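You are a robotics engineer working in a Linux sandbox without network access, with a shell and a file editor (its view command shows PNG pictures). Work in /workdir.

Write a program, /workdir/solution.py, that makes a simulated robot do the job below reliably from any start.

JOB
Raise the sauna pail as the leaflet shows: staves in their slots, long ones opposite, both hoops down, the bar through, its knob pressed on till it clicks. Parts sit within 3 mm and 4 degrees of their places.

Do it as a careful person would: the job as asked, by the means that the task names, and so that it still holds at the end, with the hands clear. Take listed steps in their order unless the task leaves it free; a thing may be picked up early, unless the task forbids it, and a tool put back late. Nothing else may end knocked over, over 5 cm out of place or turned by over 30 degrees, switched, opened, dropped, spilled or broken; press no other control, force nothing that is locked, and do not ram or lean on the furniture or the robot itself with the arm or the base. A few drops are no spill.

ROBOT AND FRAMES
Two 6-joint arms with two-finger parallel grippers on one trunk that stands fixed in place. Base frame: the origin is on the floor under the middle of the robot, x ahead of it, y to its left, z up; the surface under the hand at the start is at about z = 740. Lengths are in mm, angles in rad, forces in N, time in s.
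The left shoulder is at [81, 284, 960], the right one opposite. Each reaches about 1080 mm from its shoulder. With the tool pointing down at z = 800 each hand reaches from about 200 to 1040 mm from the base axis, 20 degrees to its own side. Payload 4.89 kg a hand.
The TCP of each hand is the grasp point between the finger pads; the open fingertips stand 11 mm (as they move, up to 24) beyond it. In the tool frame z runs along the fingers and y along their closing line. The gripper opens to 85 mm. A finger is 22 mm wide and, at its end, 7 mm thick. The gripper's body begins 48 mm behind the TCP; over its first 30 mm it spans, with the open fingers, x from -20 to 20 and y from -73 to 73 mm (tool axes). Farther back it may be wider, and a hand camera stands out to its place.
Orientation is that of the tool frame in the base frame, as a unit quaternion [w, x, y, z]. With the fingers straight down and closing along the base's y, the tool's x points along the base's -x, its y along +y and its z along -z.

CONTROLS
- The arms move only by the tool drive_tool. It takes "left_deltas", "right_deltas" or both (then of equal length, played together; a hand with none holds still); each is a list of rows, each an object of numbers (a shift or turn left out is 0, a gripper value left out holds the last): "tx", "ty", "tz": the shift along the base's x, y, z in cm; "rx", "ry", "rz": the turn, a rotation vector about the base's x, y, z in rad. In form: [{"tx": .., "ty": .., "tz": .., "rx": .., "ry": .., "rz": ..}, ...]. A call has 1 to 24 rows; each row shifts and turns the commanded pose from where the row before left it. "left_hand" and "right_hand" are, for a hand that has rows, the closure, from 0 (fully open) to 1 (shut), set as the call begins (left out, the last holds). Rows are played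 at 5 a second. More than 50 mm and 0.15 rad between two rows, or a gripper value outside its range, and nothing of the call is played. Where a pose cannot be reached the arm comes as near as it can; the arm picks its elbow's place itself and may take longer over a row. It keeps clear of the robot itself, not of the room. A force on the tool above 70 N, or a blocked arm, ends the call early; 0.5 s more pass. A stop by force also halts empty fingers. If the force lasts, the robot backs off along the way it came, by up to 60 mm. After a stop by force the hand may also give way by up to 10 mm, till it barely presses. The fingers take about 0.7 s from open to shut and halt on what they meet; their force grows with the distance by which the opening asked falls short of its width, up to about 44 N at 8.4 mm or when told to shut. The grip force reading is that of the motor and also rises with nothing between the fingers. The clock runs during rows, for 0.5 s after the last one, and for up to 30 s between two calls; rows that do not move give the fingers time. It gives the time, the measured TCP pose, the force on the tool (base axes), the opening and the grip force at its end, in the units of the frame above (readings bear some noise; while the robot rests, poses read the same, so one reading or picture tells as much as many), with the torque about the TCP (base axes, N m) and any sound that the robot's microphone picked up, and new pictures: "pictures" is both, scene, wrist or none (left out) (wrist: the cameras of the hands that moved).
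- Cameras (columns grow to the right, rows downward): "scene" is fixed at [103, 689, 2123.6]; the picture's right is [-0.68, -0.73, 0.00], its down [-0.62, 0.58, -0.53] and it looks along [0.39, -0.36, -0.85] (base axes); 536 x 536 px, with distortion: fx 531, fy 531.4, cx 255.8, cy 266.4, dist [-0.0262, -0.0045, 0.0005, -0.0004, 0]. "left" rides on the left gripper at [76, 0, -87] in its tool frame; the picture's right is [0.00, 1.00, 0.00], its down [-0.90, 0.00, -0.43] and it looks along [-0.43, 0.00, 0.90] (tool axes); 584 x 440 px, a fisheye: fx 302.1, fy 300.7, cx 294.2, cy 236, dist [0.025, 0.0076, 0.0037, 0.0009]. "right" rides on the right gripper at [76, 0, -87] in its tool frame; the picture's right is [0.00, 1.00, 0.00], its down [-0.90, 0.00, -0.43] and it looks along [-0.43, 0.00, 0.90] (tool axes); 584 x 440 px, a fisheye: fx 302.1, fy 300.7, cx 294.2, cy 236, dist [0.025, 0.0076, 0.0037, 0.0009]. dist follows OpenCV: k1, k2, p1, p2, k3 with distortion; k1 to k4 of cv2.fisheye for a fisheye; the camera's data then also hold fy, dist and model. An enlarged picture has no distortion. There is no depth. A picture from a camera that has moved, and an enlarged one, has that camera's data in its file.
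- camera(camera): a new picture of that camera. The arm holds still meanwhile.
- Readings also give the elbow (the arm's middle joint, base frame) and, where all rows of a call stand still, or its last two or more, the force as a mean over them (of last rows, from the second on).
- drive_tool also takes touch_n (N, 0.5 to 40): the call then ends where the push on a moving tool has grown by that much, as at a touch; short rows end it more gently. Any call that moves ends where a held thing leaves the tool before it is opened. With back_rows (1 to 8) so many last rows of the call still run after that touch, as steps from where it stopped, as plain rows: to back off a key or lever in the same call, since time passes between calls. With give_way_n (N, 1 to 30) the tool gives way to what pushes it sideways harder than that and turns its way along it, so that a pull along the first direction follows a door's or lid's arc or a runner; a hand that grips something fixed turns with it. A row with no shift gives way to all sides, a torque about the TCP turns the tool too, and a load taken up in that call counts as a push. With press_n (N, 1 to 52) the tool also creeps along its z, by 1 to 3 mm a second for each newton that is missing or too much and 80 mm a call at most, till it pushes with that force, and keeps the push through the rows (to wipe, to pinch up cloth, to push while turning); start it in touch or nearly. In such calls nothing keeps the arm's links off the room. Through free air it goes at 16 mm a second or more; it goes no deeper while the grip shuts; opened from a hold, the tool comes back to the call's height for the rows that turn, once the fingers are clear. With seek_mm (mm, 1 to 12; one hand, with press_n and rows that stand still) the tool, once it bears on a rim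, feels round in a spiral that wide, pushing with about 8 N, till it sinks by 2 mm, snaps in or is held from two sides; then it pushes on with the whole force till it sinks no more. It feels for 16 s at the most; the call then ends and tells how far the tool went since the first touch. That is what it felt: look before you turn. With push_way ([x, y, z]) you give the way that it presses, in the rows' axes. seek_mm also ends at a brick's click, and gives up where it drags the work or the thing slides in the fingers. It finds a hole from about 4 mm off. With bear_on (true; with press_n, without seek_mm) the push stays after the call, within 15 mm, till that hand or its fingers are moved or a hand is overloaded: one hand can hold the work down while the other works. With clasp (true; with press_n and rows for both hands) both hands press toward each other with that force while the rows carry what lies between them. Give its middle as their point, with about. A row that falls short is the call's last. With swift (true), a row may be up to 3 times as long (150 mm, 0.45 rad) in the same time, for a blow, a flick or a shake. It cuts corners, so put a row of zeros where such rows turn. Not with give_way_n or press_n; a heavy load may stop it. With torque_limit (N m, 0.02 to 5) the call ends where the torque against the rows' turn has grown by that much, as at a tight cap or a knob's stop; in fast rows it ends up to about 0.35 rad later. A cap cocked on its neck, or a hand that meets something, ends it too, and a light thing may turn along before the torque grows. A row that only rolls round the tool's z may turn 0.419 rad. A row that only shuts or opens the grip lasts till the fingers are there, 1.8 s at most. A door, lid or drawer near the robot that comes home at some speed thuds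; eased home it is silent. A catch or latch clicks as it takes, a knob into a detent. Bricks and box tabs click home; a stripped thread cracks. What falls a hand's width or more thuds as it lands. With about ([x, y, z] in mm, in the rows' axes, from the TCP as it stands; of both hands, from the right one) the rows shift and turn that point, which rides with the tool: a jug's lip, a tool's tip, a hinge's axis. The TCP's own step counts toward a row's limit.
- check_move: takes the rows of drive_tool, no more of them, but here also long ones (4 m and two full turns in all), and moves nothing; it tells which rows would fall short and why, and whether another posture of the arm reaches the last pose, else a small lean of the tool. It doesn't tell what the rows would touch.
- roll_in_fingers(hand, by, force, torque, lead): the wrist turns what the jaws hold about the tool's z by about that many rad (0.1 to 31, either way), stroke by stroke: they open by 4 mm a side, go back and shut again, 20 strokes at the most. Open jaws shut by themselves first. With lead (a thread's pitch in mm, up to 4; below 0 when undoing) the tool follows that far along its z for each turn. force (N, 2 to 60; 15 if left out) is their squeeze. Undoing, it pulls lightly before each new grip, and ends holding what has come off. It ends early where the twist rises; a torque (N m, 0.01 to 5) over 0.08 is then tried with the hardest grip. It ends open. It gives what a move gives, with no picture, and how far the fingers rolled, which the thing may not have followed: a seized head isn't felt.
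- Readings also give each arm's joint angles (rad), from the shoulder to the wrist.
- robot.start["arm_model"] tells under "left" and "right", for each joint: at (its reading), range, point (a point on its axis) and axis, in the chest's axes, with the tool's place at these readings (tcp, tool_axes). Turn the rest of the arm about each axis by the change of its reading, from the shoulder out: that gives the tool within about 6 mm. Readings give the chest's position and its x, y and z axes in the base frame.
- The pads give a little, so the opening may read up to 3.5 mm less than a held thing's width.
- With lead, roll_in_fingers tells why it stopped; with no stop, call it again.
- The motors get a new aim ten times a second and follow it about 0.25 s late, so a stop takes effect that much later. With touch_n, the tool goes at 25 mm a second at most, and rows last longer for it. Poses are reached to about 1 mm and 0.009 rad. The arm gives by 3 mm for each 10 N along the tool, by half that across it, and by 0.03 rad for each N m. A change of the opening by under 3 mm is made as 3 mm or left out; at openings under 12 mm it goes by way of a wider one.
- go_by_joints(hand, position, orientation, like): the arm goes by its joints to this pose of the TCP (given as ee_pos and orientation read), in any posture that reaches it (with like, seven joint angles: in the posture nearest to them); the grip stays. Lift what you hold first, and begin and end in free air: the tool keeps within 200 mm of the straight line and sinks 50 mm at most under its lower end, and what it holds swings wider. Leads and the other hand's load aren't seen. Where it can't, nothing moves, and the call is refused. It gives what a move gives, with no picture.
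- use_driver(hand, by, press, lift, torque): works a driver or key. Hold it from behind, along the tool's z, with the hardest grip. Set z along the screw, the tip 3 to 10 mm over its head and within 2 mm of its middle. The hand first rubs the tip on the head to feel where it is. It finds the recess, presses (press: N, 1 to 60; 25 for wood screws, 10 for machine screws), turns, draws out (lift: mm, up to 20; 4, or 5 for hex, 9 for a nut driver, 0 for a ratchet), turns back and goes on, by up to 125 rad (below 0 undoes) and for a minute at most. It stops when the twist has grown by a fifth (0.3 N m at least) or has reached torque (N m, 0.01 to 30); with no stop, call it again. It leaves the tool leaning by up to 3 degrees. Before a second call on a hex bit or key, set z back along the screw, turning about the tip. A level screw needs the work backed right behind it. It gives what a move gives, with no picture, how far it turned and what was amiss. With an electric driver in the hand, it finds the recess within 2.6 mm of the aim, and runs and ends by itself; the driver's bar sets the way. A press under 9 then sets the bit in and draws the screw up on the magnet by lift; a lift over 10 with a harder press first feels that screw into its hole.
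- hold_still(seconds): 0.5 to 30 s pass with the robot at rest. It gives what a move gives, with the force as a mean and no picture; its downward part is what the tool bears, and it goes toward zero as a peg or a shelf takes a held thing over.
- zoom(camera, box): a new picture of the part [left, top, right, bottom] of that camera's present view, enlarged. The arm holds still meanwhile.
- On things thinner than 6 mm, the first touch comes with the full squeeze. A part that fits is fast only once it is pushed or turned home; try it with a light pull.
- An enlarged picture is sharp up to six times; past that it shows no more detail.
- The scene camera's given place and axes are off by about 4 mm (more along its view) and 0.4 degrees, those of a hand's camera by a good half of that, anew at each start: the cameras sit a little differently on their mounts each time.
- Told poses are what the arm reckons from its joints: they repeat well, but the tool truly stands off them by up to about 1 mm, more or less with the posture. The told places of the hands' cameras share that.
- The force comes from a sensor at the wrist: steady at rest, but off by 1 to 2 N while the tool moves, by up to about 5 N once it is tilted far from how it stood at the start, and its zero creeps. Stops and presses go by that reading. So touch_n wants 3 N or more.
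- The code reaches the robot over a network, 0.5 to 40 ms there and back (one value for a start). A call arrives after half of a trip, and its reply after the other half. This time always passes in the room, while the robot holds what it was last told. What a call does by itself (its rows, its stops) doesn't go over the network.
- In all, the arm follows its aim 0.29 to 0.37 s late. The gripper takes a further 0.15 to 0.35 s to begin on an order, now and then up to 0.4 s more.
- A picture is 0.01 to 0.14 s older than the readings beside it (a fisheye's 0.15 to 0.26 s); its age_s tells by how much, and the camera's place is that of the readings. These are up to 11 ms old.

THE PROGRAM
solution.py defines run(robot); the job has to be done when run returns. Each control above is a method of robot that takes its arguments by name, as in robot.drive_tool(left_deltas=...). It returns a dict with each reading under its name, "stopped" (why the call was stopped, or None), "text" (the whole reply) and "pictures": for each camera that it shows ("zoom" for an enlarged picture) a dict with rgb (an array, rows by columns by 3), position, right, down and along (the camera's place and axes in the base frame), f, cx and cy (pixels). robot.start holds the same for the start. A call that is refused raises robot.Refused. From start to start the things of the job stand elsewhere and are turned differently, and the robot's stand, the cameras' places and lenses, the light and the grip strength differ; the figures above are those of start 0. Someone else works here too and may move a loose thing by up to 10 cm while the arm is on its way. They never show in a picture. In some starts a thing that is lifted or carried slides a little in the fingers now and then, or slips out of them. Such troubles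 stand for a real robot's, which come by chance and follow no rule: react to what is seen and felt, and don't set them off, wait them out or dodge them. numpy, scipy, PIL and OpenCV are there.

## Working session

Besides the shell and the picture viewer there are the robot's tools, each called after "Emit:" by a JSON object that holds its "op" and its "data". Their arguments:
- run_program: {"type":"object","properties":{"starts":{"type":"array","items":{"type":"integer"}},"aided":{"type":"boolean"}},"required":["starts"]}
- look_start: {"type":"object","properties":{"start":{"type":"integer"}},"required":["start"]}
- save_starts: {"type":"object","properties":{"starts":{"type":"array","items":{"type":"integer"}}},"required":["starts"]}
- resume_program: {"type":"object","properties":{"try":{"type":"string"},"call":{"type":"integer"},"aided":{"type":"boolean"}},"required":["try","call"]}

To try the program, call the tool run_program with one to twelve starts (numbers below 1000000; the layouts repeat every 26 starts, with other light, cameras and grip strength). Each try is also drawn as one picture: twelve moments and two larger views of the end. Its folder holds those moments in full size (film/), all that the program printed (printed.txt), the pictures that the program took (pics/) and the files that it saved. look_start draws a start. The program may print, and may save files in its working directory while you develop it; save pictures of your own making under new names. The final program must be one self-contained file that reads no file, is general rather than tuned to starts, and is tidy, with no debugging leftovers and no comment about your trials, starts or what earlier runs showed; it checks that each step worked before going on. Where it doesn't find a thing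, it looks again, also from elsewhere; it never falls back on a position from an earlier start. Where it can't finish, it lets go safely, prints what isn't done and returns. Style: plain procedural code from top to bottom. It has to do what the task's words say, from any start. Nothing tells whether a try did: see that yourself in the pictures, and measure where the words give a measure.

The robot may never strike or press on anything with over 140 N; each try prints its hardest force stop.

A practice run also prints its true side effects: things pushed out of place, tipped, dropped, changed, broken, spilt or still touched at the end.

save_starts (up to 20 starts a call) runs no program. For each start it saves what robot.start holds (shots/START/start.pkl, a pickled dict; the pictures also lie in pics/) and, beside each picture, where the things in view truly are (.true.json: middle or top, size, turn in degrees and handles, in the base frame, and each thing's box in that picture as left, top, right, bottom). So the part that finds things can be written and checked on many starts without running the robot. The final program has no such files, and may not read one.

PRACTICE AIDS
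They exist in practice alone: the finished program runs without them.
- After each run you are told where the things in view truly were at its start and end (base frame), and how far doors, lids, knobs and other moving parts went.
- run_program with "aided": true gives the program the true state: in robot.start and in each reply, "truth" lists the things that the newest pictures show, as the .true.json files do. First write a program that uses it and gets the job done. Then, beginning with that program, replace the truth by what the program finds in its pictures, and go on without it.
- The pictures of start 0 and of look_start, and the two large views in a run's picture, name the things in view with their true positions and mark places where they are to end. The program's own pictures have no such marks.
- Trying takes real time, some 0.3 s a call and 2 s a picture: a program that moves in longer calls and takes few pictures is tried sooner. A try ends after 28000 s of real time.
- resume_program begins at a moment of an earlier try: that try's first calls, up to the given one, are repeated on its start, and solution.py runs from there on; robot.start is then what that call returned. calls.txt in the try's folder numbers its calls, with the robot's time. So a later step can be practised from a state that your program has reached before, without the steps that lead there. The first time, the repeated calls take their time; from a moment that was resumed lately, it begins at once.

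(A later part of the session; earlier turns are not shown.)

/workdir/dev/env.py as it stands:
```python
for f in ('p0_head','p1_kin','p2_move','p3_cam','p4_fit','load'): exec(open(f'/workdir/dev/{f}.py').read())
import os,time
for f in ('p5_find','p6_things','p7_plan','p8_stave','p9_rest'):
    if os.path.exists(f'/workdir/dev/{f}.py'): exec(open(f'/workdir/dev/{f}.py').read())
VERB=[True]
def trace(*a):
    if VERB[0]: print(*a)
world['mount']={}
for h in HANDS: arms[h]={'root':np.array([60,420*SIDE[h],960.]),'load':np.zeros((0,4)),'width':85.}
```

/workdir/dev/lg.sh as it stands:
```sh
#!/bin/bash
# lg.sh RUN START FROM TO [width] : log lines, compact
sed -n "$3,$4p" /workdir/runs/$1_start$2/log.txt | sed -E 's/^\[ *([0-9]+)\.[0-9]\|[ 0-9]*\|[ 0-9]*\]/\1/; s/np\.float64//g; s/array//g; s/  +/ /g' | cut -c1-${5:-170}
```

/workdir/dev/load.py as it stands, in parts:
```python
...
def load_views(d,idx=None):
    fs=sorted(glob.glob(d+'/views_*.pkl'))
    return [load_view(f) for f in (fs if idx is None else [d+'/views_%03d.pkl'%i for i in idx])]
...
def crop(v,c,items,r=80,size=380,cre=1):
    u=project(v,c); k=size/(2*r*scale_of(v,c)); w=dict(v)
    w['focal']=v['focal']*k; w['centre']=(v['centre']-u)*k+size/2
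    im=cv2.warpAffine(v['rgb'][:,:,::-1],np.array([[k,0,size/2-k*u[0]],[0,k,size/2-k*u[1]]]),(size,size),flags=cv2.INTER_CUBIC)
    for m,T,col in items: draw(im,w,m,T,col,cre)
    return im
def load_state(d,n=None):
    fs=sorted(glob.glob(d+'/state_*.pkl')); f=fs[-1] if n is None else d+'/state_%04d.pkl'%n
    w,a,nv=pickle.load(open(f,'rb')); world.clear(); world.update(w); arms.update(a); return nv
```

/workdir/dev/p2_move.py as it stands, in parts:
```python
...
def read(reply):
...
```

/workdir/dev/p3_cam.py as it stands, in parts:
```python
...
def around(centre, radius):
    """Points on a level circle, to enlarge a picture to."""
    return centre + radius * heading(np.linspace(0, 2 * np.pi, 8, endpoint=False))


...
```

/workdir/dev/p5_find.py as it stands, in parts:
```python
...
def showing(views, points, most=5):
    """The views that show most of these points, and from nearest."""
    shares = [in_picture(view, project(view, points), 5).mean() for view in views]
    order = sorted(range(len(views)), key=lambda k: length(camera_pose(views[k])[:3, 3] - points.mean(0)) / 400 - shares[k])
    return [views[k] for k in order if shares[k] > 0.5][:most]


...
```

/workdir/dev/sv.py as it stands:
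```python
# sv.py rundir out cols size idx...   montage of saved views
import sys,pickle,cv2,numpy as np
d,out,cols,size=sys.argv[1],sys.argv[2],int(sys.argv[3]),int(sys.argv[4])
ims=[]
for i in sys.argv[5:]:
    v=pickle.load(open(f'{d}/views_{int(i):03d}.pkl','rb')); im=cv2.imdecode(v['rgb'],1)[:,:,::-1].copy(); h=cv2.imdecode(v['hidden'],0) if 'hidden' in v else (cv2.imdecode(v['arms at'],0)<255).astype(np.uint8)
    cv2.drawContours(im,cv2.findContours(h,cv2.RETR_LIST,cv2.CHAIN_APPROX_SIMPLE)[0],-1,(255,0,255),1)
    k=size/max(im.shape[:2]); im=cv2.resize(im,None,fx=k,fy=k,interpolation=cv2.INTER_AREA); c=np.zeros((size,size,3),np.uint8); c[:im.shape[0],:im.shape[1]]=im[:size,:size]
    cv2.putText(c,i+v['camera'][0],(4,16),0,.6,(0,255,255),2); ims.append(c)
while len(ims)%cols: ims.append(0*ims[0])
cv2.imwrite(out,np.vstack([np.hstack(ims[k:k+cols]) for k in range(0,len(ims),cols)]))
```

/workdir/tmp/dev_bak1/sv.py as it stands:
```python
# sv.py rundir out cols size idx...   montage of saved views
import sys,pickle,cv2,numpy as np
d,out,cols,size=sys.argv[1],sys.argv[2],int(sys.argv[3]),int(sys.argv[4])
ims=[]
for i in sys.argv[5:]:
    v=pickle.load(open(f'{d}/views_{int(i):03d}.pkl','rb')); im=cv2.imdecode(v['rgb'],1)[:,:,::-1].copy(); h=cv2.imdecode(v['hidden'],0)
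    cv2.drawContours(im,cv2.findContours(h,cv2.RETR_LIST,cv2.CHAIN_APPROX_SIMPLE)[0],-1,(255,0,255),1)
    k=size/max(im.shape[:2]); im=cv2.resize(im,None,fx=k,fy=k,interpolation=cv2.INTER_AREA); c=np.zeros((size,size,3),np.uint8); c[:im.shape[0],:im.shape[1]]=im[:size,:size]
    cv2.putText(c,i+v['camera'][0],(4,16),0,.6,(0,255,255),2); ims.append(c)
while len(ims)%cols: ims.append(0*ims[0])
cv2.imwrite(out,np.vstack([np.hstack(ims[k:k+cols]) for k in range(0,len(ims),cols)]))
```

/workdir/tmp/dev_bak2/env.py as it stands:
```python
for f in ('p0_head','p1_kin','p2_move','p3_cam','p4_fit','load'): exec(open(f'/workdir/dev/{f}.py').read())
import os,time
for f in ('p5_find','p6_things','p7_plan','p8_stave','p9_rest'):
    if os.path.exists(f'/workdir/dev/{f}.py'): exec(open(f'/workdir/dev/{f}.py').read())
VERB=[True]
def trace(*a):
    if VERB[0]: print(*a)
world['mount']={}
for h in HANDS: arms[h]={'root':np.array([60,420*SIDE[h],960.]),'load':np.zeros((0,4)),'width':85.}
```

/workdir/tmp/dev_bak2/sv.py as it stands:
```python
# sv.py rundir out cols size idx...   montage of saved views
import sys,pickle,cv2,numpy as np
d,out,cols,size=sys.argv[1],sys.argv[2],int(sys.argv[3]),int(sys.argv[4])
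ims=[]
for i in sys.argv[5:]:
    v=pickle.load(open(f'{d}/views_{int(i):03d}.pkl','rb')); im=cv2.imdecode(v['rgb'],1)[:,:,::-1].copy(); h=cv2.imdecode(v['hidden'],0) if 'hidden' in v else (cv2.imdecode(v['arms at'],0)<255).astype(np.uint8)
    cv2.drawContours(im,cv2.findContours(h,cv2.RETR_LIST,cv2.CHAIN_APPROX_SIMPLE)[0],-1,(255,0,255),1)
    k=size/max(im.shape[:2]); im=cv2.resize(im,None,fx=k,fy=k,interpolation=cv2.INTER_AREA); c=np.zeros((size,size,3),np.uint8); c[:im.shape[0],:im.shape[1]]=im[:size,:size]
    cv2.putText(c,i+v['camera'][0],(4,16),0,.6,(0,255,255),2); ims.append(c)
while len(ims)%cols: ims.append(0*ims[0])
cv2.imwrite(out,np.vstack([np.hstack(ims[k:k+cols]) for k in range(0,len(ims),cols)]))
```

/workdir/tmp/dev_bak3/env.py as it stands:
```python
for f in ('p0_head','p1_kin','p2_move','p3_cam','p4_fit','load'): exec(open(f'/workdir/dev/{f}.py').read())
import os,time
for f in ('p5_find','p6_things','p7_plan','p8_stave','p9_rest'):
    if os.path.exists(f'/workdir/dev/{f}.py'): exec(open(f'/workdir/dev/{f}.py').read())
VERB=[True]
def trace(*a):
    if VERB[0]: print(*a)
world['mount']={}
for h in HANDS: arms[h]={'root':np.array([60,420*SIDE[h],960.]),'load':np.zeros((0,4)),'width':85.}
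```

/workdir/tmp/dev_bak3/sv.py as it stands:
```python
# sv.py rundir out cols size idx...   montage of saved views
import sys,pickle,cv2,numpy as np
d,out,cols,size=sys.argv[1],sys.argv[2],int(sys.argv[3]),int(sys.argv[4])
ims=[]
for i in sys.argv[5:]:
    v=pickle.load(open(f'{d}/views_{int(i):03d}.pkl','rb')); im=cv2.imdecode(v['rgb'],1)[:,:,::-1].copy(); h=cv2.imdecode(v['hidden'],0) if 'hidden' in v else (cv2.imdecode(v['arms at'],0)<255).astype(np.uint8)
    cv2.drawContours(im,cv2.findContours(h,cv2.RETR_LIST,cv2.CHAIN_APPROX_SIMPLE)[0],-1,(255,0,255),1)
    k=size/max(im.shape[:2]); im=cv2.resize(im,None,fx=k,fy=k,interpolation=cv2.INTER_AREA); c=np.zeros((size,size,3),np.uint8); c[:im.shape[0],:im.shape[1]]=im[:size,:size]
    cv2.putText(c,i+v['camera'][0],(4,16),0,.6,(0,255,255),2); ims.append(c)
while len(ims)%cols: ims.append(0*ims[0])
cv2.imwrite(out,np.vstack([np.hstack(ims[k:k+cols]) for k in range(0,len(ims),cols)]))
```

View /workdir/tmp/a.png

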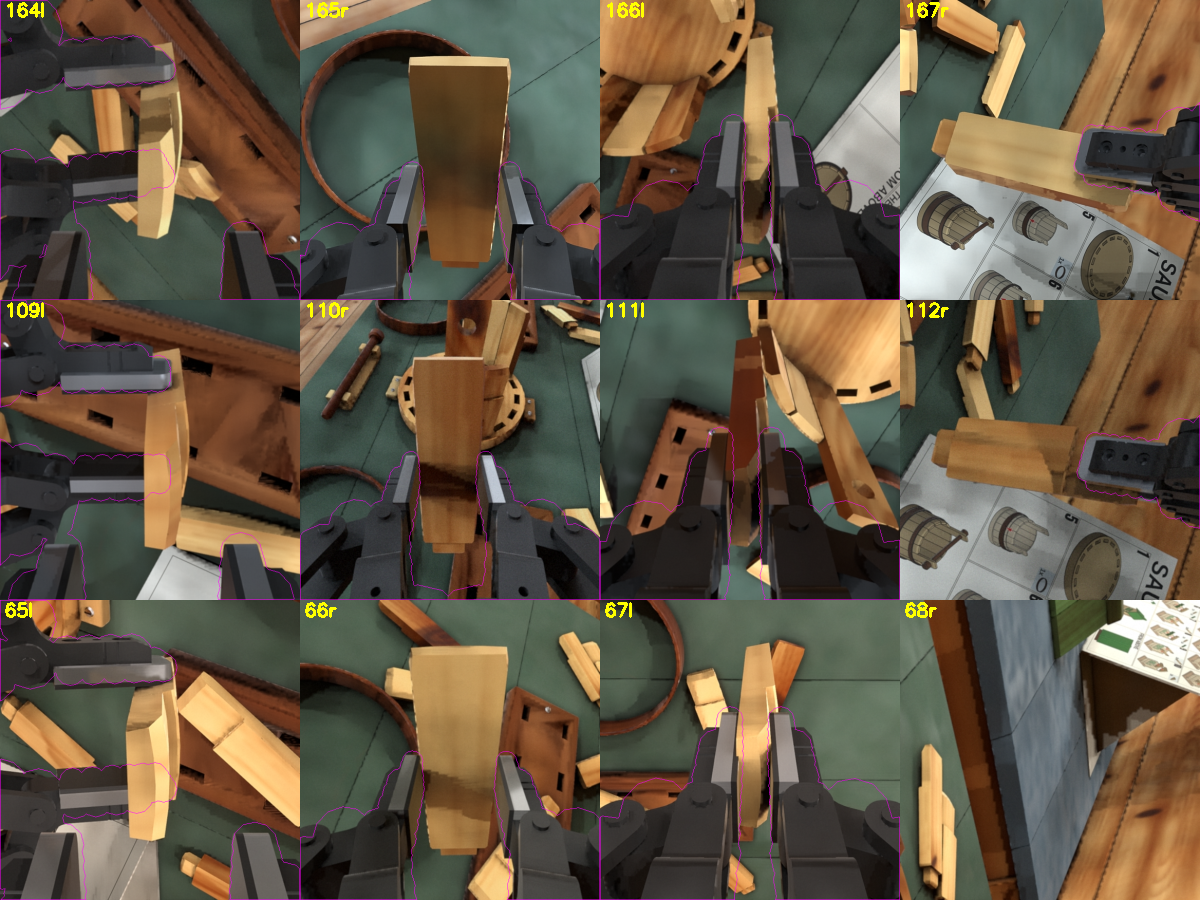

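```bash
cd /workdir && dev/lg.sh 018 30 56 63 330; echo; dev/lg.sh 018 26 123 127 330; echo;  dev/lg.sh 018 31 73 75 330; echo; dev/lg.sh 018 36 182 184 330; echo; dev/lg.sh 018 37 160 163 330; echo; grep -h TEXT runs/018_start*/log.txt | grep -v "joint 6 at its end" | cut -c22-140 | sed -E 's/[0-9]+(\.[0-9]+)?/N/g' | sort | uniq -c | sort -rn | head -20; grep -B1 "force on the tool passed" runs/018_start27/log.txt | cut -c1-200
```

```text
178 taken 13.9 [-3.6 2.3 3.5] [ 1.1 -3. 2.3]
181 park left [820.34 549.91 757.11]
185 TEXT ['the left forearm leant on something, up to 47 N', 'stopped in row 19 (left hand): the arm was blocked (forearm on something outside); the commanded pose is now the measured one'] {'swift': True}
185 travel failed left False [820.34 549.91 827.11] [-0.5 1.23 1.61 4.41 1.07 -0. ] 122
185 TROUBLE the arms found no way
188 park left [840.34 549.91 757.11]
190 TEXT ['the left forearm leant on something, up to 148 N', 'hardest press of base, trunk or arm so far: 78 N', 'stopped in row 4 (left hand): the arm was blocked (forearm on something outside); the commanded pose is now the measured one'] {'swift': True}
190 travel failed left False [840.34 549.91 827.11] [-0.48 1.24 1.55 4.36 1.09 -0. ] 126

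422 shut 34.1 [0.2 0.1 0.5]
424 meet left [ 770.01 -130.73 914.05] [-0.22 -0.64 -0.73] [ 0.04 0.87 -0.49] grasp [ -1.5 -1.69 105. ] [ 0. 0.14 -0.99] 11.0
428 TEXT ['heard: thud', 'stopped in row 5 (left hand): the held thing left the tool; the commanded pose is now the measured one'] {'swift': True}
428 travel failed left False [ 770.01 -130.73 914.05] [0.32 1.04 0.75 1.78 0.82 1.95] 296
428 TROUBLE the arms found no way

239 meet right [719.88 228.89 914.03] [-0.1 0.78 -0.62] [ 0.35 -0.56 -0.75] grasp [ -1.5 -1.69 105. ] [ 0. 0.14 -0.99] 11.0
245 TEXT ['heard: thud', 'stopped in row 5 (right hand): the held thing left the tool; the commanded pose is now the measured one'] {'swift': True}
245 travel failed right False [719.88 228.89 914.03] [ 0.43 1.01 0.97 2.35 0.73 -1.52] 171

668 meet right [640.57 229.63 914.01] [-0.07 0.79 -0.61] [-0.25 -0.6 -0.76] grasp [ -1.5 0. 104. ] [ 0. 0. -1.] 11.0
678 TEXT ['heard: thud, thud', 'stopped in row 21 (right hand): the held thing left the tool; the commanded pose is now the measured one'] {'swift': True}
678 travel failed right False [640.57 229.63 914.01] [ 0.48 0.87 1.29 2.62 0.75 -0.67] 478

699 TEXT ['right hand out of reach, approached as far as the arm can: row 5 (row 5: the arm would meet the other arm; short by 3.0 mm and 0.017 rad)'] {'swift': True, 'right_hand': 0.0}
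699 travel failed right False [ 656.92 -159.14 1054.47] [ 0.23 0.23 1.67 2.23 1.64 -1.31] 470
702 TEXT ['right hand out of reach, approached as far as the arm can: row 5 (row 5: the arm would meet the other arm; short by 39.0 mm and 0.14 rad)'] {'swift': True, 'right_hand': 0.0}
702 travel failed right False [ 702.41 -56.07 1037.94] [ 0.46 0.68 0.94 1.52 1.97 -2.28] 471

     22  TEXT ['hardest press of base, trunk or arm so far: N N'] {}
      8  TEXT ['the left forearm leant on something, up to N N', 'hardest press of base, trunk or arm so far: N N', 'stopped
      7  TEXT ['stopped in row N (right hand): the force on the tool passed its limit at N N (the readings are from after the 
      5  TEXT ['heard: snap'] {}
      3  TEXT ['stopped in row N (right hand): the held thing left the tool; the commanded pose is now the measured one'] {}
      2  TEXT ['the left forearm leant on something, up to N N', 'hardest press of base, trunk or arm so far: N N', 'stopped 
      2  TEXT ['right hand out of reach, approached as far as the arm can: row N (row N: the arm would meet the other arm; shor
      2  TEXT ['heard: thud'] {'right_hand': N}
      1  TEXT ['the left forearm leant on something, up to N N', 'stopped in row N (left hand): the arm was blocked (forearm 
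      1  TEXT ['stopped in row N (right hand): the force on the tool passed its limit at N N (the readings are from after the
      1  TEXT ['stopped in row N (left hand): the held thing left the tool; the commanded pose is now the measured one'] {}
      1  TEXT ['heard: thud, thud'] {'swift': True, 'left_hand': N}
      1  TEXT ['heard: thud, thud', 'stopped in row N (right hand): the held thing left the tool; the commanded pose is now th
      1  TEXT ['heard: thud', 'stopped in row N (right hand): the held thing left the tool; the commanded pose is now the measu
      1  TEXT ['heard: thud', 'stopped in row N (left hand): the held thing left the tool; the commanded pose is now the measur
      1  TEXT ['heard: thud', 'hardest press of base, trunk or arm so far: N N'] {'left_hand': N}
      1  TEXT ['hardest press of base, trunk or arm so far: N N'] {'swift': True, 'left_hand': N, 'right_hand': N}
[ 281.2| 519|  74] park right [ 509.5  -661.7   756.17]
[ 284.3| 522|  74]    TEXT ['stopped in row 2 (right hand): the force on the tool passed its limit at 84 N (the readings are from after the stop); the commanded pose is now the measured one'] {}
```

```bash
cd /workdir && cat dev/p1_kin.py
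```

```text
# ---------------------------------------------------------------- the arms
UPPER_ARM, FOREARM, WRIST_LINK, TOOL_LENGTH, WRIST_OFFSET = 425.0, 392.0, 100.0, 242.05, 134.0
JOINT_LOW = np.array([-1.6, -0.7, 0.16, -1.08, 0.3, -2.98])
JOINT_HIGH = np.array([1.6, 1.9, 2.75, 4.68, 2.25, 2.98])
OPEN = 85.0
CAMERA = pose_of([76, 0, -87], axes_from([-0.4302, 0, 0.9027], [-0.9027, 0, -0.4302]))


def forward(hand, q):
    """Tool poses, and the joints' places from the shoulder to the wrist, for joint angles q."""
    s, q = SIDE[hand], np.atleast_2d(q)
    out, across = heading(-s * q[:, 0]), heading(np.pi / 2 - s * q[:, 0])

    def lean(angle):
        return np.sin(angle)[:, None] * out + np.cos(angle)[:, None] * EZ

    pitch = q[:, 1] + q[:, 2] - q[:, 3]
    link, down, inward = lean(pitch + np.pi / 2), -lean(pitch), -s * across
    root = arms[hand]["root"]
    elbow = root + UPPER_ARM * lean(q[:, 1])
    wrist1 = elbow + FOREARM * lean(q[:, 1] + q[:, 2])
    wrist2 = wrist1 + WRIST_OFFSET * inward
    wrist3 = wrist2 + WRIST_LINK * link
    cos5, sin5 = np.cos(q[:, 4:5]), np.sin(q[:, 4:5])
    z = sin5 * down + cos5 * inward
    x = -link * np.cos(q[:, 5:]) - (s * sin5 * across + cos5 * down) * np.sin(q[:, 5:])
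    joints = [root + 138 * inward, elbow + 138 * inward, elbow + 7 * inward, wrist1 + 7 * inward, wrist2, wrist3]
    return pose_of(wrist3 + TOOL_LENGTH * z, np.stack([x, np.cross(z, x), z], -1)), joints


def inverse(hand, T):
    """Joint angles, elbow up, for tool poses T; NaN where they are out of reach."""
    s, T = SIDE[hand], np.reshape(T, (-1, 4, 4))
    x, z = T[:, :3, 0], T[:, :3, 2]
    wrist = T[:, :3, 3] - TOOL_LENGTH * z - arms[hand]["root"]
    with np.errstate(invalid="ignore", divide="ignore"):
        swing = np.arctan2(wrist[:, 1], wrist[:, 0]) + s * np.arcsin(WRIST_OFFSET / length(wrist[:, :2]))
        out, across = heading(swing), heading(swing + np.pi / 2)
        cos5 = -s * (z * across).sum(1, keepdims=True)
        sin5 = np.sqrt(1 - cos5 ** 2)
        down = (z + s * cos5 * across) / sin5
        pitch = np.arctan2(-(down * out).sum(1), -down[:, 2])
        link = np.cos(pitch)[:, None] * out - np.sin(pitch)[:, None] * EZ
        roll = np.arctan2(-(x * (s * sin5 * across + cos5 * down)).sum(1), -(x * link).sum(1))
        wrist = wrist - WRIST_LINK * link
        far, high = (wrist * out).sum(1), wrist[:, 2]
        bend = np.arccos((far ** 2 + high ** 2 - UPPER_ARM ** 2 - FOREARM ** 2) / (2 * UPPER_ARM * FOREARM))
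        lift = np.arctan2(far, high) - np.arctan2(FOREARM * np.sin(bend), UPPER_ARM + FOREARM * np.cos(bend))
        nod = (lift + bend - pitch + 1.33) % (2 * np.pi) - 1.33
        return np.stack([-s * swing, lift, bend, nod, np.arccos(cos5[:, 0]), roll], -1)


def within_limits(q):
    return ((q > JOINT_LOW) & (q < JOINT_HIGH)).all(-1)


def reaches(hand, *poses):
    """Whether the hand can pass through all these poses without unwinding a joint."""
    q = [inverse(hand, T) for T in poses]
    return np.all([within_limits(a) & (np.abs(a - q[0]).max(1) < 1.2) for a in q], 0)


def joint_cost(q, start):
    """Grows with the way from start to q, and near the ends of the joints' ranges."""
    room = np.minimum(q - JOINT_LOW, JOINT_HIGH - q)
    return length((q - start) * [1.5, 1.5, 1.2, 1, 1, 0.8]) + 4 * np.clip(0.25 - room, 0, None).sum(-1)


# ---------------------------------------------------------------- keeping clear
def fingertip(width):
    """How far the fingertips stand beyond the TCP at this opening."""
    return min(24.0, np.sqrt(57.15 ** 2 - (width / 2 - 5.2) ** 2) - 32.8)


def hand_balls(width):
    """The gripper as balls (x, y, z, radius) in the tool frame, the pads first."""
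    tip, y = fingertip(width), width / 2
    parts = [grid(np.linspace(-7.5, 7.5, 5), [y + 3.5], tip - np.array([3.5, 8, 13, 19, 26, 33]), [3.5]),
             grid([-2.5, 2.5], [y + 7.5], tip - np.array([12, 19, 26, 33]), [4.8]),
             grid([-7, 0, 7], [y + 7, y + 19], [tip - 45], [7.5])]
    elbow = np.array([61 + width / 8, -75])
    for t in np.linspace(0.25, 1, 4):
        outer = (1 - t) * np.array([y + 19, tip - 45]) + t * (elbow - [6, 0])
        inner = (1 - t) * np.array([y + 7, tip - 45]) + t * np.array([13, -72])
        parts += [grid([-7, 7], outer[:1], outer[1:], [8.5]), grid([-12, 0, 12], inner[:1], inner[1:], [7.5])]
    parts += [grid([-8, 0, 8], [7, 20], [-60], [12]), grid([0], [12, 36], [-78], [20]),
              grid([-42], [8], [-90, -114], [18])]
    half = np.concatenate([np.stack(part, -1) for part in parts])
    middle = [[0, 0, z, 41] for z in (-118, -148, -178, -208)] + [[0, 0, -240, 46], [0, 0, -268, 46]]
    middle += [[82, 0, -100, 24], [52, 0, -112, 14]]
    balls = np.concatenate([half, half * [1, -1, 1, 1], middle])
    return balls[np.argsort(balls[:, 3] > 3.5, kind="stable")]


def carried_balls(T, balls):
    placed = apply(T, balls[:, :3])
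    return np.concatenate([placed, np.broadcast_to(balls[:, 3:], placed.shape[:-1] + (1,))], -1)


def link_balls(joints):
    """The arm up to its wrist as balls: upper arm, forearm and the wrist's housings."""
    links = [(0, 1, np.linspace(0, 1, 8), 66), (1, 2, [0.5, 1.1], 66), (2, 3, np.linspace(0.15, 0.9, 8), 48),
             (3, 4, [-0.2, 0.1, 0.45, 0.75], 48), (4, 5, [-0.25, 0.1, 0.55], 48)]
    centres = [joints[a] + t * (joints[b] - joints[a]) for a, b, steps, _ in links for t in steps]
    radii = np.array([radius for _, _, steps, radius in links for _ in steps], float)
    centres = np.stack(centres, 1)
    return np.concatenate([centres, np.broadcast_to(radii[:, None], centres.shape[:-1] + (1,))], -1)


def tool_balls(hand):
    """Gripper and load in the tool frame, without the finest balls."""
    balls = hand_balls(arms[hand]["width"])
    tips = grid([0], np.array([-1, 1]) * (arms[hand]["width"] / 2 + 4), [-4, 12], [13])
    return np.concatenate([balls[balls[:, 3] > 8], np.stack(tips, -1), arms[hand]["load"]])


def arm_balls(hand, q):
    T, joints = forward(hand, q)
    return np.concatenate([link_balls(joints), carried_balls(T, tool_balls(hand))], 1)


def ball_gap(a, b):
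    """Least gap between two sets of balls, for each of their leading indices."""
    a, b = a.astype(np.float32), b.astype(np.float32)
    square = ((a[..., :3] ** 2).sum(-1)[..., :, None] + (b[..., :3] ** 2).sum(-1)[..., None, :]
              - 2 * a[..., :3] @ np.swapaxes(b[..., :3], -1, -2))
    return (np.sqrt(np.maximum(square, 0)) - a[..., :, None, 3] - b[..., None, :, 3]).min((-1, -2))


def box(T, low, high):
    """An obstacle between two corners in the frame T: its middle pose and half sizes."""
    low, high = np.array(low, float), np.array(high, float)
    return T @ pose_of((low + high) / 2), (high - low) / 2


def box_gaps(balls, boxes, far=30.0):
    """Gap of each ball to the nearest box, up to far."""
    flat = balls.reshape(-1, 4)
    gaps = np.full(len(flat), far)
    low, high = (flat[:, :3] - flat[:, 3:]).T.copy(), (flat[:, :3] + flat[:, 3:]).T.copy()
    lowest, highest = low.min(1, initial=np.inf), high.max(1, initial=-np.inf)
    for T, half in boxes:
        extent = np.abs(T[:3, :3]) @ half + far
        start, end = T[:3, 3] - extent, T[:3, 3] + extent
        if (lowest < end).all() and (highest > start).all():
            near = np.flatnonzero((low < end[:, None]).all(0) & (high > start[:, None]).all(0))
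            d = np.abs((flat[near, :3] - T[:3, 3]) @ T[:3, :3]) - half
            gap = length(np.maximum(d, 0)) + np.minimum(d.max(1, initial=-np.inf), 0) - flat[near, 3]
            gaps[near] = np.minimum(gaps[near], gap)
    return gaps.reshape(balls.shape[:-1])


def hand_gap(T, width, boxes, far=6.0):
    """Least gap of the gripper at the tool poses T to the boxes, up to far."""
    return box_gaps(carried_balls(T, hand_balls(width)), boxes, far).min(-1)


def room_gap(hand, q, boxes):
    """Least gap of the arm in postures q to the table, the boxes and itself."""
    balls = arm_balls(hand, q)
    gaps = np.minimum(box_gaps(balls, boxes), balls[..., 2] - balls[..., 3] - TABLE).min(1)
    return np.minimum(gaps, ball_gap(balls[:, :17], balls[:, 25:]) - 10)


def arm_gap(hand, q, other_q=None):
    """Least gap between the two arms; the other stands still unless its postures are given."""
    other = OTHER[hand]
    return ball_gap(arm_balls(hand, q), arm_balls(other, posture(other) if other_q is None else other_q))


def posture(hand):
    """Joint angles at the pose that the hand was last told."""
    q = inverse(hand, arms[hand]["aim"])[0]
    return q if np.abs(q - arms[hand]["q"]).max() < 0.3 else arms[hand]["q"]
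```

```bash
cd /workdir && dev/lg.sh 018 27 66 80 200; dev/lg.sh 018 37 103 131 190 | grep -v look; dev/lg.sh 018 32 62 64 600; ls runs/018_start27/film runs/018_start37/state* runs/018_start32/state*| tr '\n' ' '
```

```text
258 held right left views 63 short 0.75 [ 0.02 -1.97 1.17] [-3.49 0.2 1.69] w 13.5
263 taken 10.8 [-1.7 -2.8 -1.1] [-1.1 -2.4 -2. ]
266 meet left [ 639.5 -379.05 973.81] [-0.1 -0.99 -0.12] [0.1 0.99 0.12] grasp [ 0. 0. -3.] [0. 0. 1.] 14.0
272 held left right views 65 short 0.82 [-0.37 3.15 -3.98] [3.69 0.22 0.49] w 10.5
278 taken 14.1 [-4.4 -2.6 -2.7] [-1.5 -2.3 -0.2]
281 park right [ 509.5 -661.7 756.17]
284 TEXT ['stopped in row 2 (right hand): the force on the tool passed its limit at 84 N (the readings are from after the stop); the commanded pose is now the measured one'] {}
285 touched right left 40.5 [-4.2 -3.1 -2.6]
286 TEXT ['heard: thud'] {'right_hand': 0.6470588235294117}
294 look right [ 789.5 -489.05] views 67 left 16 [('l', 789.0, -489.0, 770.0, 0.79), ('s', 901.0, -502.0, 747.0, 0.77), ('s', 823.0, -395.0, 770.0, 0.79), ('s', 786.0, -639.0, 754.0, 0.51)]
294 pick right long [ 788.63 -488.86 769.7 ] 0.6 ((78.0), ([0., 0., 0.]), (3.5)) 55.0
300 check view 70 0.92 [ 0.35 -0.51 0.06]
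305 shut 34.8 [-0.3 -0.7 1.1]
307 meet right [ 719.5 -379.05 913.81] [-0.34 0.24 -0.91] [ 0.45 -0.8 -0.39] grasp [ -1.5 0. 174. ] [ 0. 0. -1.] 11.0
310 held right left views 71 long 0.85 [0.22 1.98 0.92] [ 0.14 -0.58 -2.97] w 34.8
362 stands 1 views 85 [(0.84, [-0.4, -0.0, 0.1]), (0.74, [-0.4, -0.2, 0.1]), (0.92, [-1.8, -0.5, 1.4])]
362 === slot 13 short calls 253
372 pick right short [ 838.7 -192.36 747.28] 16.0 ((98.0), ([-12., 0., 34.]), (1.5)) 77.0
378 check view 90 0.73 [ 0.28 -0.09 0.18]
383 shut 42.8 [-0.6 7.9 1.8]
383 TROUBLE the part didn't stay in the fingers
416 pick right short [ 836.97 -191.72 748.44] 16.1 ((98.0), ([-25., 0., 34.]), (1.5)) 77.0
422 check view 100 0.72 [-0.76 -0.55 0.03]
428 shut 43.1 [0.7 8.7 2. ]
428 TROUBLE the part didn't stay in the fingers
459 pick right short [ 835.76 -191.67 748.24] 15.8 ((98.0), ([-12., 0., 34.]), (1.5)) 77.0
464 check view 110 0.72 [-0.2 0.54 0.02]
469 shut 43.1 [0.9 6.9 1.4]
469 TROUBLE the part didn't stay in the fingers
502 pick right short [ 833.9 -191.89 747.86] 16.0 ((98.0), ([-25., 0., 34.]), (1.5)) 77.0
507 check view 120 0.7 [-0.76 -0.34 0.22]
513 shut 8.4 [-3.6 22.6 22.1]
513 TROUBLE the part didn't stay in the fingers
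514 TEXT ['stopped in row 1 (right hand): the held thing left the tool; the commanded pose is now the measured one'] {}
198 touched left left 8.0 [ 0.5 -0.4 1.3]
226 survey 15 [('s', 750.0, -372.0, 770.0, 0.76), ('s', 695.0, 269.0, 749.0, 0.75), ('s', 751.0, 69.0, 771.0, 0.75), ('s', 573.0, 281.0, 747.0, 0.74), ('s', 840.0, -38.0, 748.0, 0.74), ('s', 710.0, -660.0, 747.0, 0.73), ('s', 845.0, -266.0, 748.0, 0.72), ('s', 553.0, -590.0, 746.0, 0.72), ('s', 953.0, -502.0, 748.0, 0.71), ('s', 585.0, -219.0, 747.0, 0.71), ('s', 879.0, 199.0, 750.0, 0.7), ('s', 868.0, 82.0, 758.0, 0.65), ('s', 925.0, -387.0, 760.0, 0.64), ('s', 929.0, 190.0, 751.0, 0.63), ('s', 891.0, -408.0, 748.0, 0.5)]
226 TROUBLE no long stave was found that can be taken
runs/018_start32/state_0062.pkl runs/018_start32/state_0120.pkl runs/018_start37/state_0062.pkl runs/018_start37/state_0101.pkl runs/018_start37/state_0137.pkl runs/018_start37/state_0176.pkl runs/018_start37/state_0215.pkl runs/018_start37/state_0253.pkl runs/018_start37/state_0470.pkl runs/018_start37/state_0471.pkl  runs/018_start27/film: 00_0s.png 01_37s.png 02_119s.png 03_171s.png 04_277s.png 05_383s.png 06_586s.png 07_802s.png 08_988s.png 09_1156s.png 10_1423s.png 11_1652s.png 
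```

```bash
cd /workdir && python3 dev/sv.py runs/018_start37 tmp/a.png 3 400 87 88 90; grep "look\|survey" runs/018_start32/log.txt | head -5 | cut -c20-400; cat > /tmp/v.py <<'EOF'
exec(open('/workdir/dev/env.py').read())
d='runs/018_start32'; nv=load_state(d); V=load_views(d,range(nv+1,nv+50))
c=np.array([900,160,750.]); S=showing(V,around(c,90),3); print([v['n'] for v in S])
ims=[crop(v,c,[],r=130,size=400) for v in S]
cv2.imwrite('tmp/a.png',np.vstack([cv2.imread('tmp/a.png'),np.hstack(ims)]))
EOF
python3 /tmp/v.py
```

```text
survey 15 [('s', 839.0, -38.0, 750.0, 0.75), ('s', 573.0, 281.0, 748.0, 0.75), ('s', 695.0, 268.0, 748.0, 0.74), ('s', 671.0, 14.0, 750.0, 0.73), ('s', 953.0, -502.0, 748.0, 0.72), ('s', 710.0, -660.0, 747.0, 0.71), ('s', 553.0, -590.0, 746.0, 0.69), ('l', 846.0, -273.0, 763.0, 0.69), ('s', 879.0, 198.0, 749.0, 0.69), ('s', 867.0, 81.0, 759.0, 0.69), ('s', 770.0, -255.0, 769.0, 
look right [ 770.45 -254.99] views 37 left 15 [('l', 846.0, -273.0, 762.0, 0.77), ('s', 770.0, -255.0, 769.0, 0.75)]
look right [ 845.94 -272.98] views 41 left 14 [('l', 846.0, -273.0, 762.0, 0.81), ('s', 750.0, -372.0, 775.0, 0.56), ('s', 926.0, -386.0, 767.0, 0.51)]
look left [670.87  13.98] views 51 left 13 [('s', 670.0, 15.0, 750.0, 0.64)]
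survey 15 [('s', 750.0, -372.0, 770.0, 0.76), ('s', 695.0, 269.0, 749.0, 0.75), ('s', 751.0, 69.0, 771.0, 0.75), ('s', 573.0, 281.0, 747.0, 0.74), ('s', 840.0, -38.0, 748.0, 0.74), ('s', 710.0, -660.0, 747.0, 0.73), ('s', 845.0, -266.0, 748.0, 0.72), ('s', 553.0, -590.0, 746.0, 0.72), ('s', 953.0, -502.0, 748.0, 0.71), ('s', 585.0, -219.0, 747.0, 0.71), ('s', 879.0, 199.0, 750.0
[63, 89, 65]
```

View /workdir/tmp/a.png

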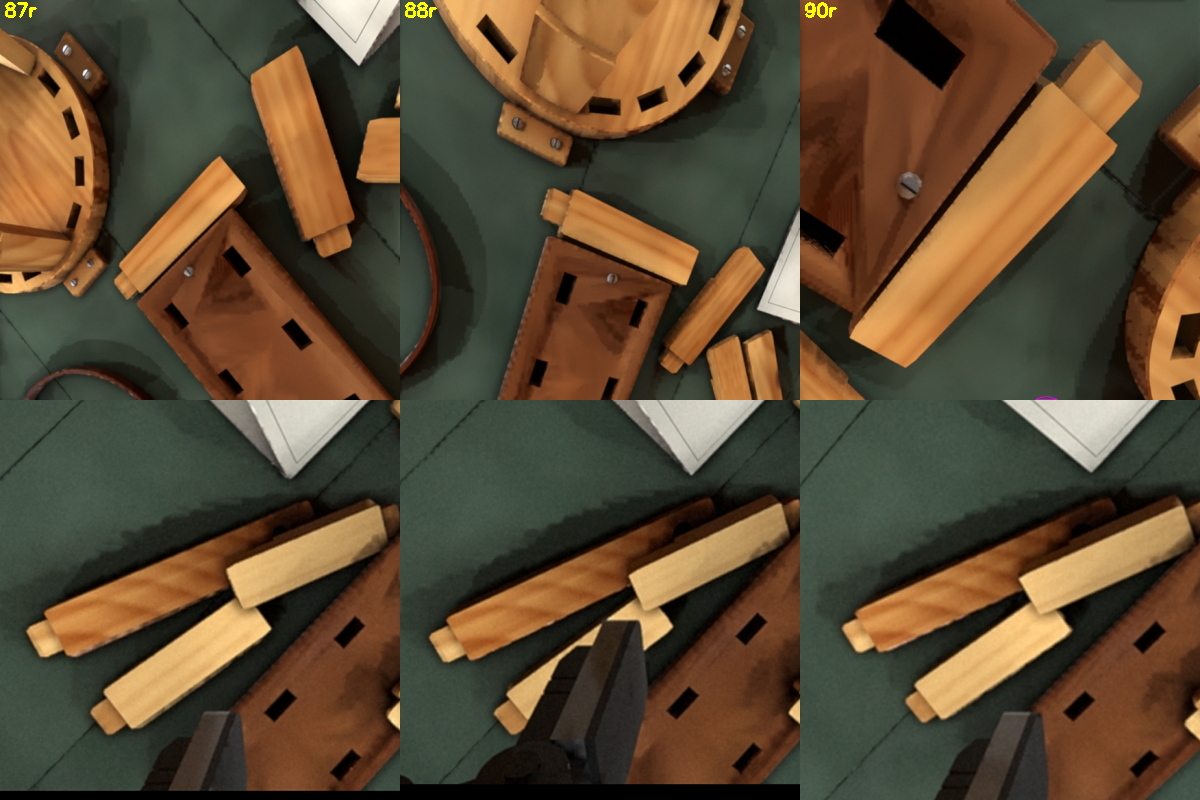

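View /workdir/runs/018_start27/film/04_277s.png

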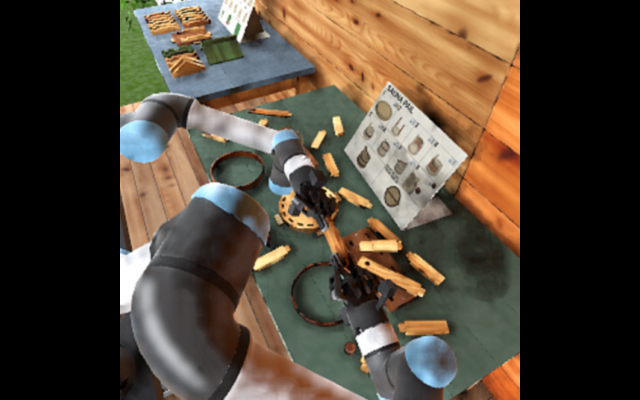

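```bash
cd /workdir && cat > dev/picks.py <<'EOF'
import sys,re,glob,numpy as np
rows=[]
for run in sys.argv[1:]:
  for d in sorted(glob.glob('/workdir/runs/'+run+'_start*')):
    L=[re.sub(r' +',' ',l[19:].strip().replace('np.float64','').replace('array','')) for l in open(d+'/log.txt')]
    for i,l in enumerate(L):
        m=re.match(r'pick (\w+) (\w+) \[(.*?)\] ([\d.]+) (.*)',l)
        if not m: continue
        res='ok'; shut=''; chk=''
        for k in L[i+1:i+12]:
            if k.startswith('shut'): shut=k.split()[1]
            if k.startswith('check'): chk=k[11:].split('[')[0]
            if k.startswith('touched') and not shut: chk+=' T'+k.split()[3]
            if k.startswith('TROUBLE'): res=k[8:28]; break
            if 'left the tool' in k: res='LEFT'; break
            if k.startswith(('held','look','pick','touched')) and shut: break
        rows.append((d.split('/')[-1][:3]+'/'+d.split('start')[-1],m[1][0],m[2],float(m[4]),re.sub(r'[()]','',m[5]) if m[2] in('short','long') else '',chk,shut,res))
for a,b in ((0,2),(2,4),(4,7),(7,99)):
    R=[r for r in rows if a<=r[3]<b and r[4]]; print(a,b,len(R),'bad',sum(r[-1]!='ok' for r in R))
for r in rows:
    if r[-1]!='ok' or r[3]>7 and r[4]: print(*r)
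EOF
python3 dev/picks.py 018 012; dev/lg.sh 018 26 385 418 150
```

```text
0 2 180 bad 12
2 4 14 bad 1
4 7 10 bad 1
7 99 17 bad 13
018/26 l short 0.9 48.0, [-12., 0., 0.], 3.5 55.0 94 0.89  34.1 LEFT
018/27 r short 15.4 28.0, [ 0., -25., 34.], 9.0 77.0 48 0.9  21.3 the part didn't stay
018/27 r short 0.8 48.0, [-12., 0., 0.], 3.5 55.0 110 0.86  33.9 LEFT
018/27 l short 7.3 48.0, [-25., 0., -34.], 1.5 77.0 245 0.93  34.8 ok
018/29 l long 2.5 48.0, [0., 6., 0.], 3.5 55.0 44 0.66  T19.5  the fingers met some
018/29 r short 0.5 38.0, [0., 0., 0.], 5.5 55.0 71 0.16   the part isn't where
018/31 r short 0.6 48.0, [0., 0., 0.], 3.5 55.0 64 0.9  33.6 LEFT
018/31 l short 12.3 8.0, [-38., 6., -34.], -3.5 77.0 125 0.94  0.0 the part didn't stay
018/31 l short 0.9 58.0, [0., 0., 0.], 5.5 55.0 145 0.84  T15.7  the fingers met some
018/31 l short 0.9 58.0, [0., 0., 0.], 5.5 55.0 152 0.81  T15.7  the fingers met some
018/31 r short 8.5 18.0, [-25., 0., -34.], 1.5 77.0 159 0.83  32.7 ok
018/32 l short 11.0 8.0, [-12., 25., 0.], 5.5 55.0 54 0.66  33.5 ok
018/34 l short 0.4 48.0, [0., 0., 0.], 5.5 55.0 114 0.9  33.7 LEFT
018/34 l short 1.0 28.0, [0., 0., 0.], 5.5 55.0 204 0.79  T16.5  the fingers met some
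018/34 l short 1.1 28.0, [0., 0., 0.], 5.5 55.0 211 0.91  T16.2  the fingers met some
018/34 l short 1.0 28.0, [0., 0., 0.], 5.5 55.0 218 0.86  T7.0  the fingers met some
018/36 r long 8.8 8.0, [-38., -6., 0.], -1.0 55.0 50 0.4  0.0 the part didn't stay
018/36 r short 0.5 48.0, [0., 0., 0.], 3.5 55.0 144 0.91  33.3 LEFT
018/37 r short 16.0 98.0, [-12., 0., 34.], 1.5 77.0 90 0.73  42.8 the part didn't stay
018/37 r short 16.1 98.0, [-25., 0., 34.], 1.5 77.0 100 0.72  43.1 the part didn't stay
018/37 r short 15.8 98.0, [-12., 0., 34.], 1.5 77.0 110 0.72  43.1 the part didn't stay
018/37 r short 16.0 98.0, [-25., 0., 34.], 1.5 77.0 120 0.7  8.4 the part didn't stay
018/37 r short 15.4 98.0, [ 0., 0., 34.], 5.5 77.0 130 0.86  41.6 the part didn't stay
018/37 r short 14.9 88.0, [12., 0., 34.], 1.5 77.0 140 0.72  0.0 the part didn't stay
018/37 r short 11.6 28.0, [ 0., -6., -34.], 5.5 77.0 150 0.89  45.6 the part didn't stay
018/37 l short 5.4 8.0, [-25., 0., 0.], -3.5 55.0 160 0.66  0.0 the part didn't stay
012/19 r short 7.0 78.0, [ 0., 12., 0.], 5.5 46.0 177 0.71  T13.5  the fingers met some
012/23 l short 7.8 48.0, [38., 6., 17.], 1.5 77.0 167 0.71  35.6 ok
012/9 r short 0.3 48.0, [0., 0., 0.], 5.5 55.0 94 0.84  33.9 the arms found no wa
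012/9 l short 8.0 8.0, [ 0., 0., -34.], 5.5 77.0 210 0.85  40.6 the stave didn't sta
012/9 l short 7.6 8.0, [ 0., -6., -17.], 5.5 77.0 220 0.82  36.8 LEFT
1252 === knob calls 912
1259 thing knob 0.92 (([ 693.26, -312.25, 740.88]), ([ 0., -0., 1.])) [0.92 0.75 0.62 0.59]
1259 pick right knob [ 693.27 -312.26 750.88] 1.6 (([-0.27, 0.65, -0.71]), ([-0.27, 0.65, 0.71])) 48.0
1262 check view 261 0.93 [ 0.1 -0.48 0.05]
1267 shut 26.0 [ 3.9 -2.2 1.3]
1270 bring knob right 1.2 [760.04 -14.41 931.47] [-0. 0.71 -0.71] [ 0.14 0.73 1.34 2.21 0.79 -1.38]
1275 held right right views 262 knob 0.85 [ 0.75 0.04 -1.76] [-0.06 0.12 0. ] w 26.0
1278 trim [-1.06 -0.13 -2.06] [ 0.1 0.6 -0.5]
1279 trim [-0.2 0.2 -0.86] [ 0.2 0.6 -0.1]
1281 trim [-0.23 0.4 -0.16] [ 0.2 0.3 -0.1]
1282 touched left left 11.5 [ 0.4 2. -0.4]
1282 fingers left [ 0.33 11.11 0.46] [ 0.4 2. -0.4]
1285 trim [ 0.05 0. -0.61] [ 2.5 -2.2 0.4]
1286 trim [ 0.11 0. -0.75] [ 2.7 -2.3 0.2]
1287 trim [0.01 0. 0.35] [ 2.5 -2.1 0.7]
1288 touched right left 10.4 [ 2.9 -1.3 -0.2]
1288 started [0. 0.] [ 0.25 0.38 -0.66] [ 2.9 -1.3 -0.2] [ 0.1 1.8 -0.6]
1290 trim [-0.53 0. 0.71] [ 2.8 -1.1 0.2]
1291 trim [ 0.7 0. -0.29] [ 2.6 -1.3 0.2]
1292 trim [-0.6 0. -0.29] [ 2.3 -1.3 0.1]
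1294 touched right left 8.8 [ 2.6 -1.6 0.2]
1294 started [2. 0.] [ 2.05 -0.75 -2.15] [ 2.6 -1.6 0.2] [ 0. 0.9 -0.6]
1295 trim [-0.32 0. -0.06] [ 2.6 -1. -0.2]
1296 touched right left 8.4 [ 2.6 -1.9 0.4]
1296 started [-2. 0.] [-1.16 0.4 -2.67] [ 2.6 -1.9 0.4] [-0.2 1.8 -0.5]
1297 trim [ 0.43 0. -0.22] [ 3.1 -1.4 0. ]
1299 touched right left 7.2 [ 3. -1.8 0.4]
1299 started [0. 2.] [-0.04 1.63 -3.96] [ 3. -1.8 0.4] [ 0.1 1. -0.5]
1300 trim [-0.33 0. -1.19] [ 2.6 -1. -0.1]
1301 trim [0.27 0. 0.01] [ 3.1 -1.6 0.4]
1303 touched right left 6.0 [ 2.9 -2.1 0.3]
1303 started [ 0. -2.] [ 0.21 -1.59 -5.07] [ 2.9 -2.1 0.3] [ 0. 0.9 -0.4]
1307 TROUBLE the knob didn't find the bar's tip
1308 bring knob right 1.2 [759.96 -16.14 932.28] [-0. 0.71 -0.71] [ 0.14 0.73 1.34 2.2 0.8 -1.38]
```

```bash
cd /workdir && dev/lg.sh 018 26 352 384 150 | grep -v guide; echo; dev/lg.sh 018 26 419 530 120 | grep "fingers\|bar views\|knob 0\|TROUBLE"; grep -h " shut " runs/018_start*/log.txt runs/012_start*/log.txt | awk '{for(i=1;i<=NF;i++) if($i=="shut") print $(i+1)}' | awk '$1>30&&$1<36{printf "%.1f\n", int($1*2)/2}' | sort | uniq -c | tr '\n' ';'; python3 dev/sv.py runs/018_start31 tmp/a.png 4 300 142 143 144 145; python3 dev/sv.py runs/018_start34 tmp/b.png 4 300 201 202 203 204;  python3 dev/sv.py runs/018_start29 tmp/c.png 4 300 41 42 43 44; python3 -c "
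import cv2,numpy as np
cv2.imwrite('tmp/a.png',np.vstack([cv2.imread('tmp/%s.png'%k) for k in 'abc']))"
```

```text
1201 tip views 245 0.78 [ 2.21 15.2 -2.76] moved in hand [ 0.19 1.14 0.13 1.98 1.18 -2.39]
1201 ear 0 0.85 [-0.78 -1.03 0.05]
1206 tip views 247 0.75 [-1.86 14.23 2.52] moved in hand [-0.03 -0. -0.24 -0.9 0.01 2.87]
1206 ear 0 0.83 [-0.62 -0.94 0.18]
1210 push 38.4 left 0.0 [ 0.3 -0.1 -0.6]
1214 tip views 249 0.7 [ 0.27 -25.26 -0.61] moved in hand [ 0.41 -1.03 0.21 0.41 -1.03 -0.51]
1214 ear 0 0.87 [-0.51 -1.44 0.22]
1231 tip views 251 0.71 [-1.71 14.63 -0.37] moved in hand [-0.61 0.9 0.06 -0.69 0.9 -0.16]
1231 ear 1 0.86 [-0.95 -0.68 -0.3 ]
1234 push 31.6 left 0.0 [ 0.2 -0.1 -0.6]
1238 tip views 253 0.68 [ -0.16 -17.64 -1.11] moved in hand [ 0.02 -1.04 -0.11 0.53 -1.04 -1.45]
1238 ear 1 0.83 [-0.65 -0.68 0.01]
1252 bar views 255 0.71 head [ 0.18 89.46 152.86] tip [ -0.39 -98.53 151.61]
1252 ear 1 0.77 [-0.46 -0.75 -1.03]

1311 held right right views 264 knob 0.89 [ 0.2 -0.01 1.4 ] [-0.6 -1.15 -0. ] w 26.0
1318 fingers left [ 0.73 11.01 -0.14] [ 0.1 2.2 -0.6]
1339 TROUBLE the knob didn't find the bar's tip
1343 held right right views 266 knob 0.86 [-0.33 -0.1 0.5 ] [ 0.22 -0.26 -0. ] w 26.0
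1350 fingers left [ 0.13 11.51 0.36] [ 0.3 1.6 -0.3]
1370 TROUBLE the knob didn't find the bar's tip
1374 held right right views 268 knob 0.88 [ 0.16 -0.35 0.4 ] [-1.31 -0.72 0. ] w 26.0
1382 fingers left [-0.07 11.61 0.06] [-0.1 1.4 -0.4]
1402 TROUBLE the knob didn't find the bar's tip
1406 held right right views 270 knob 0.87 [ 0.01 0.18 -0.05] [ 0.65 -0.11 -0. ] w 26.0
1414 fingers left [ 0.23 11.41 -0.14] [ 0.1 1.8 -0.8]
1442 fingers right [-0.12 -0.23 0.26] [ 1.2 -0.6 0.8]
1457 bar views 272 0.44 head [ 1.48 81.44 150.55] tip [ -6.28 -106.17 159.87]
1457 knob 0.35 [ 1.01 0.15 174.54]
1457 TROUBLE the knob isn't on the bar
1485 thing knob 0.76 (([773.83, -63.89, 754.11]), ([-0.65, 0.76, 0.02])) [0.76 0.75 0.65 0.62]
      1 32.0;      9 32.5;     17 33.0;     66 33.5;     37 34.0;     66 34.5;      1 35.5;
```

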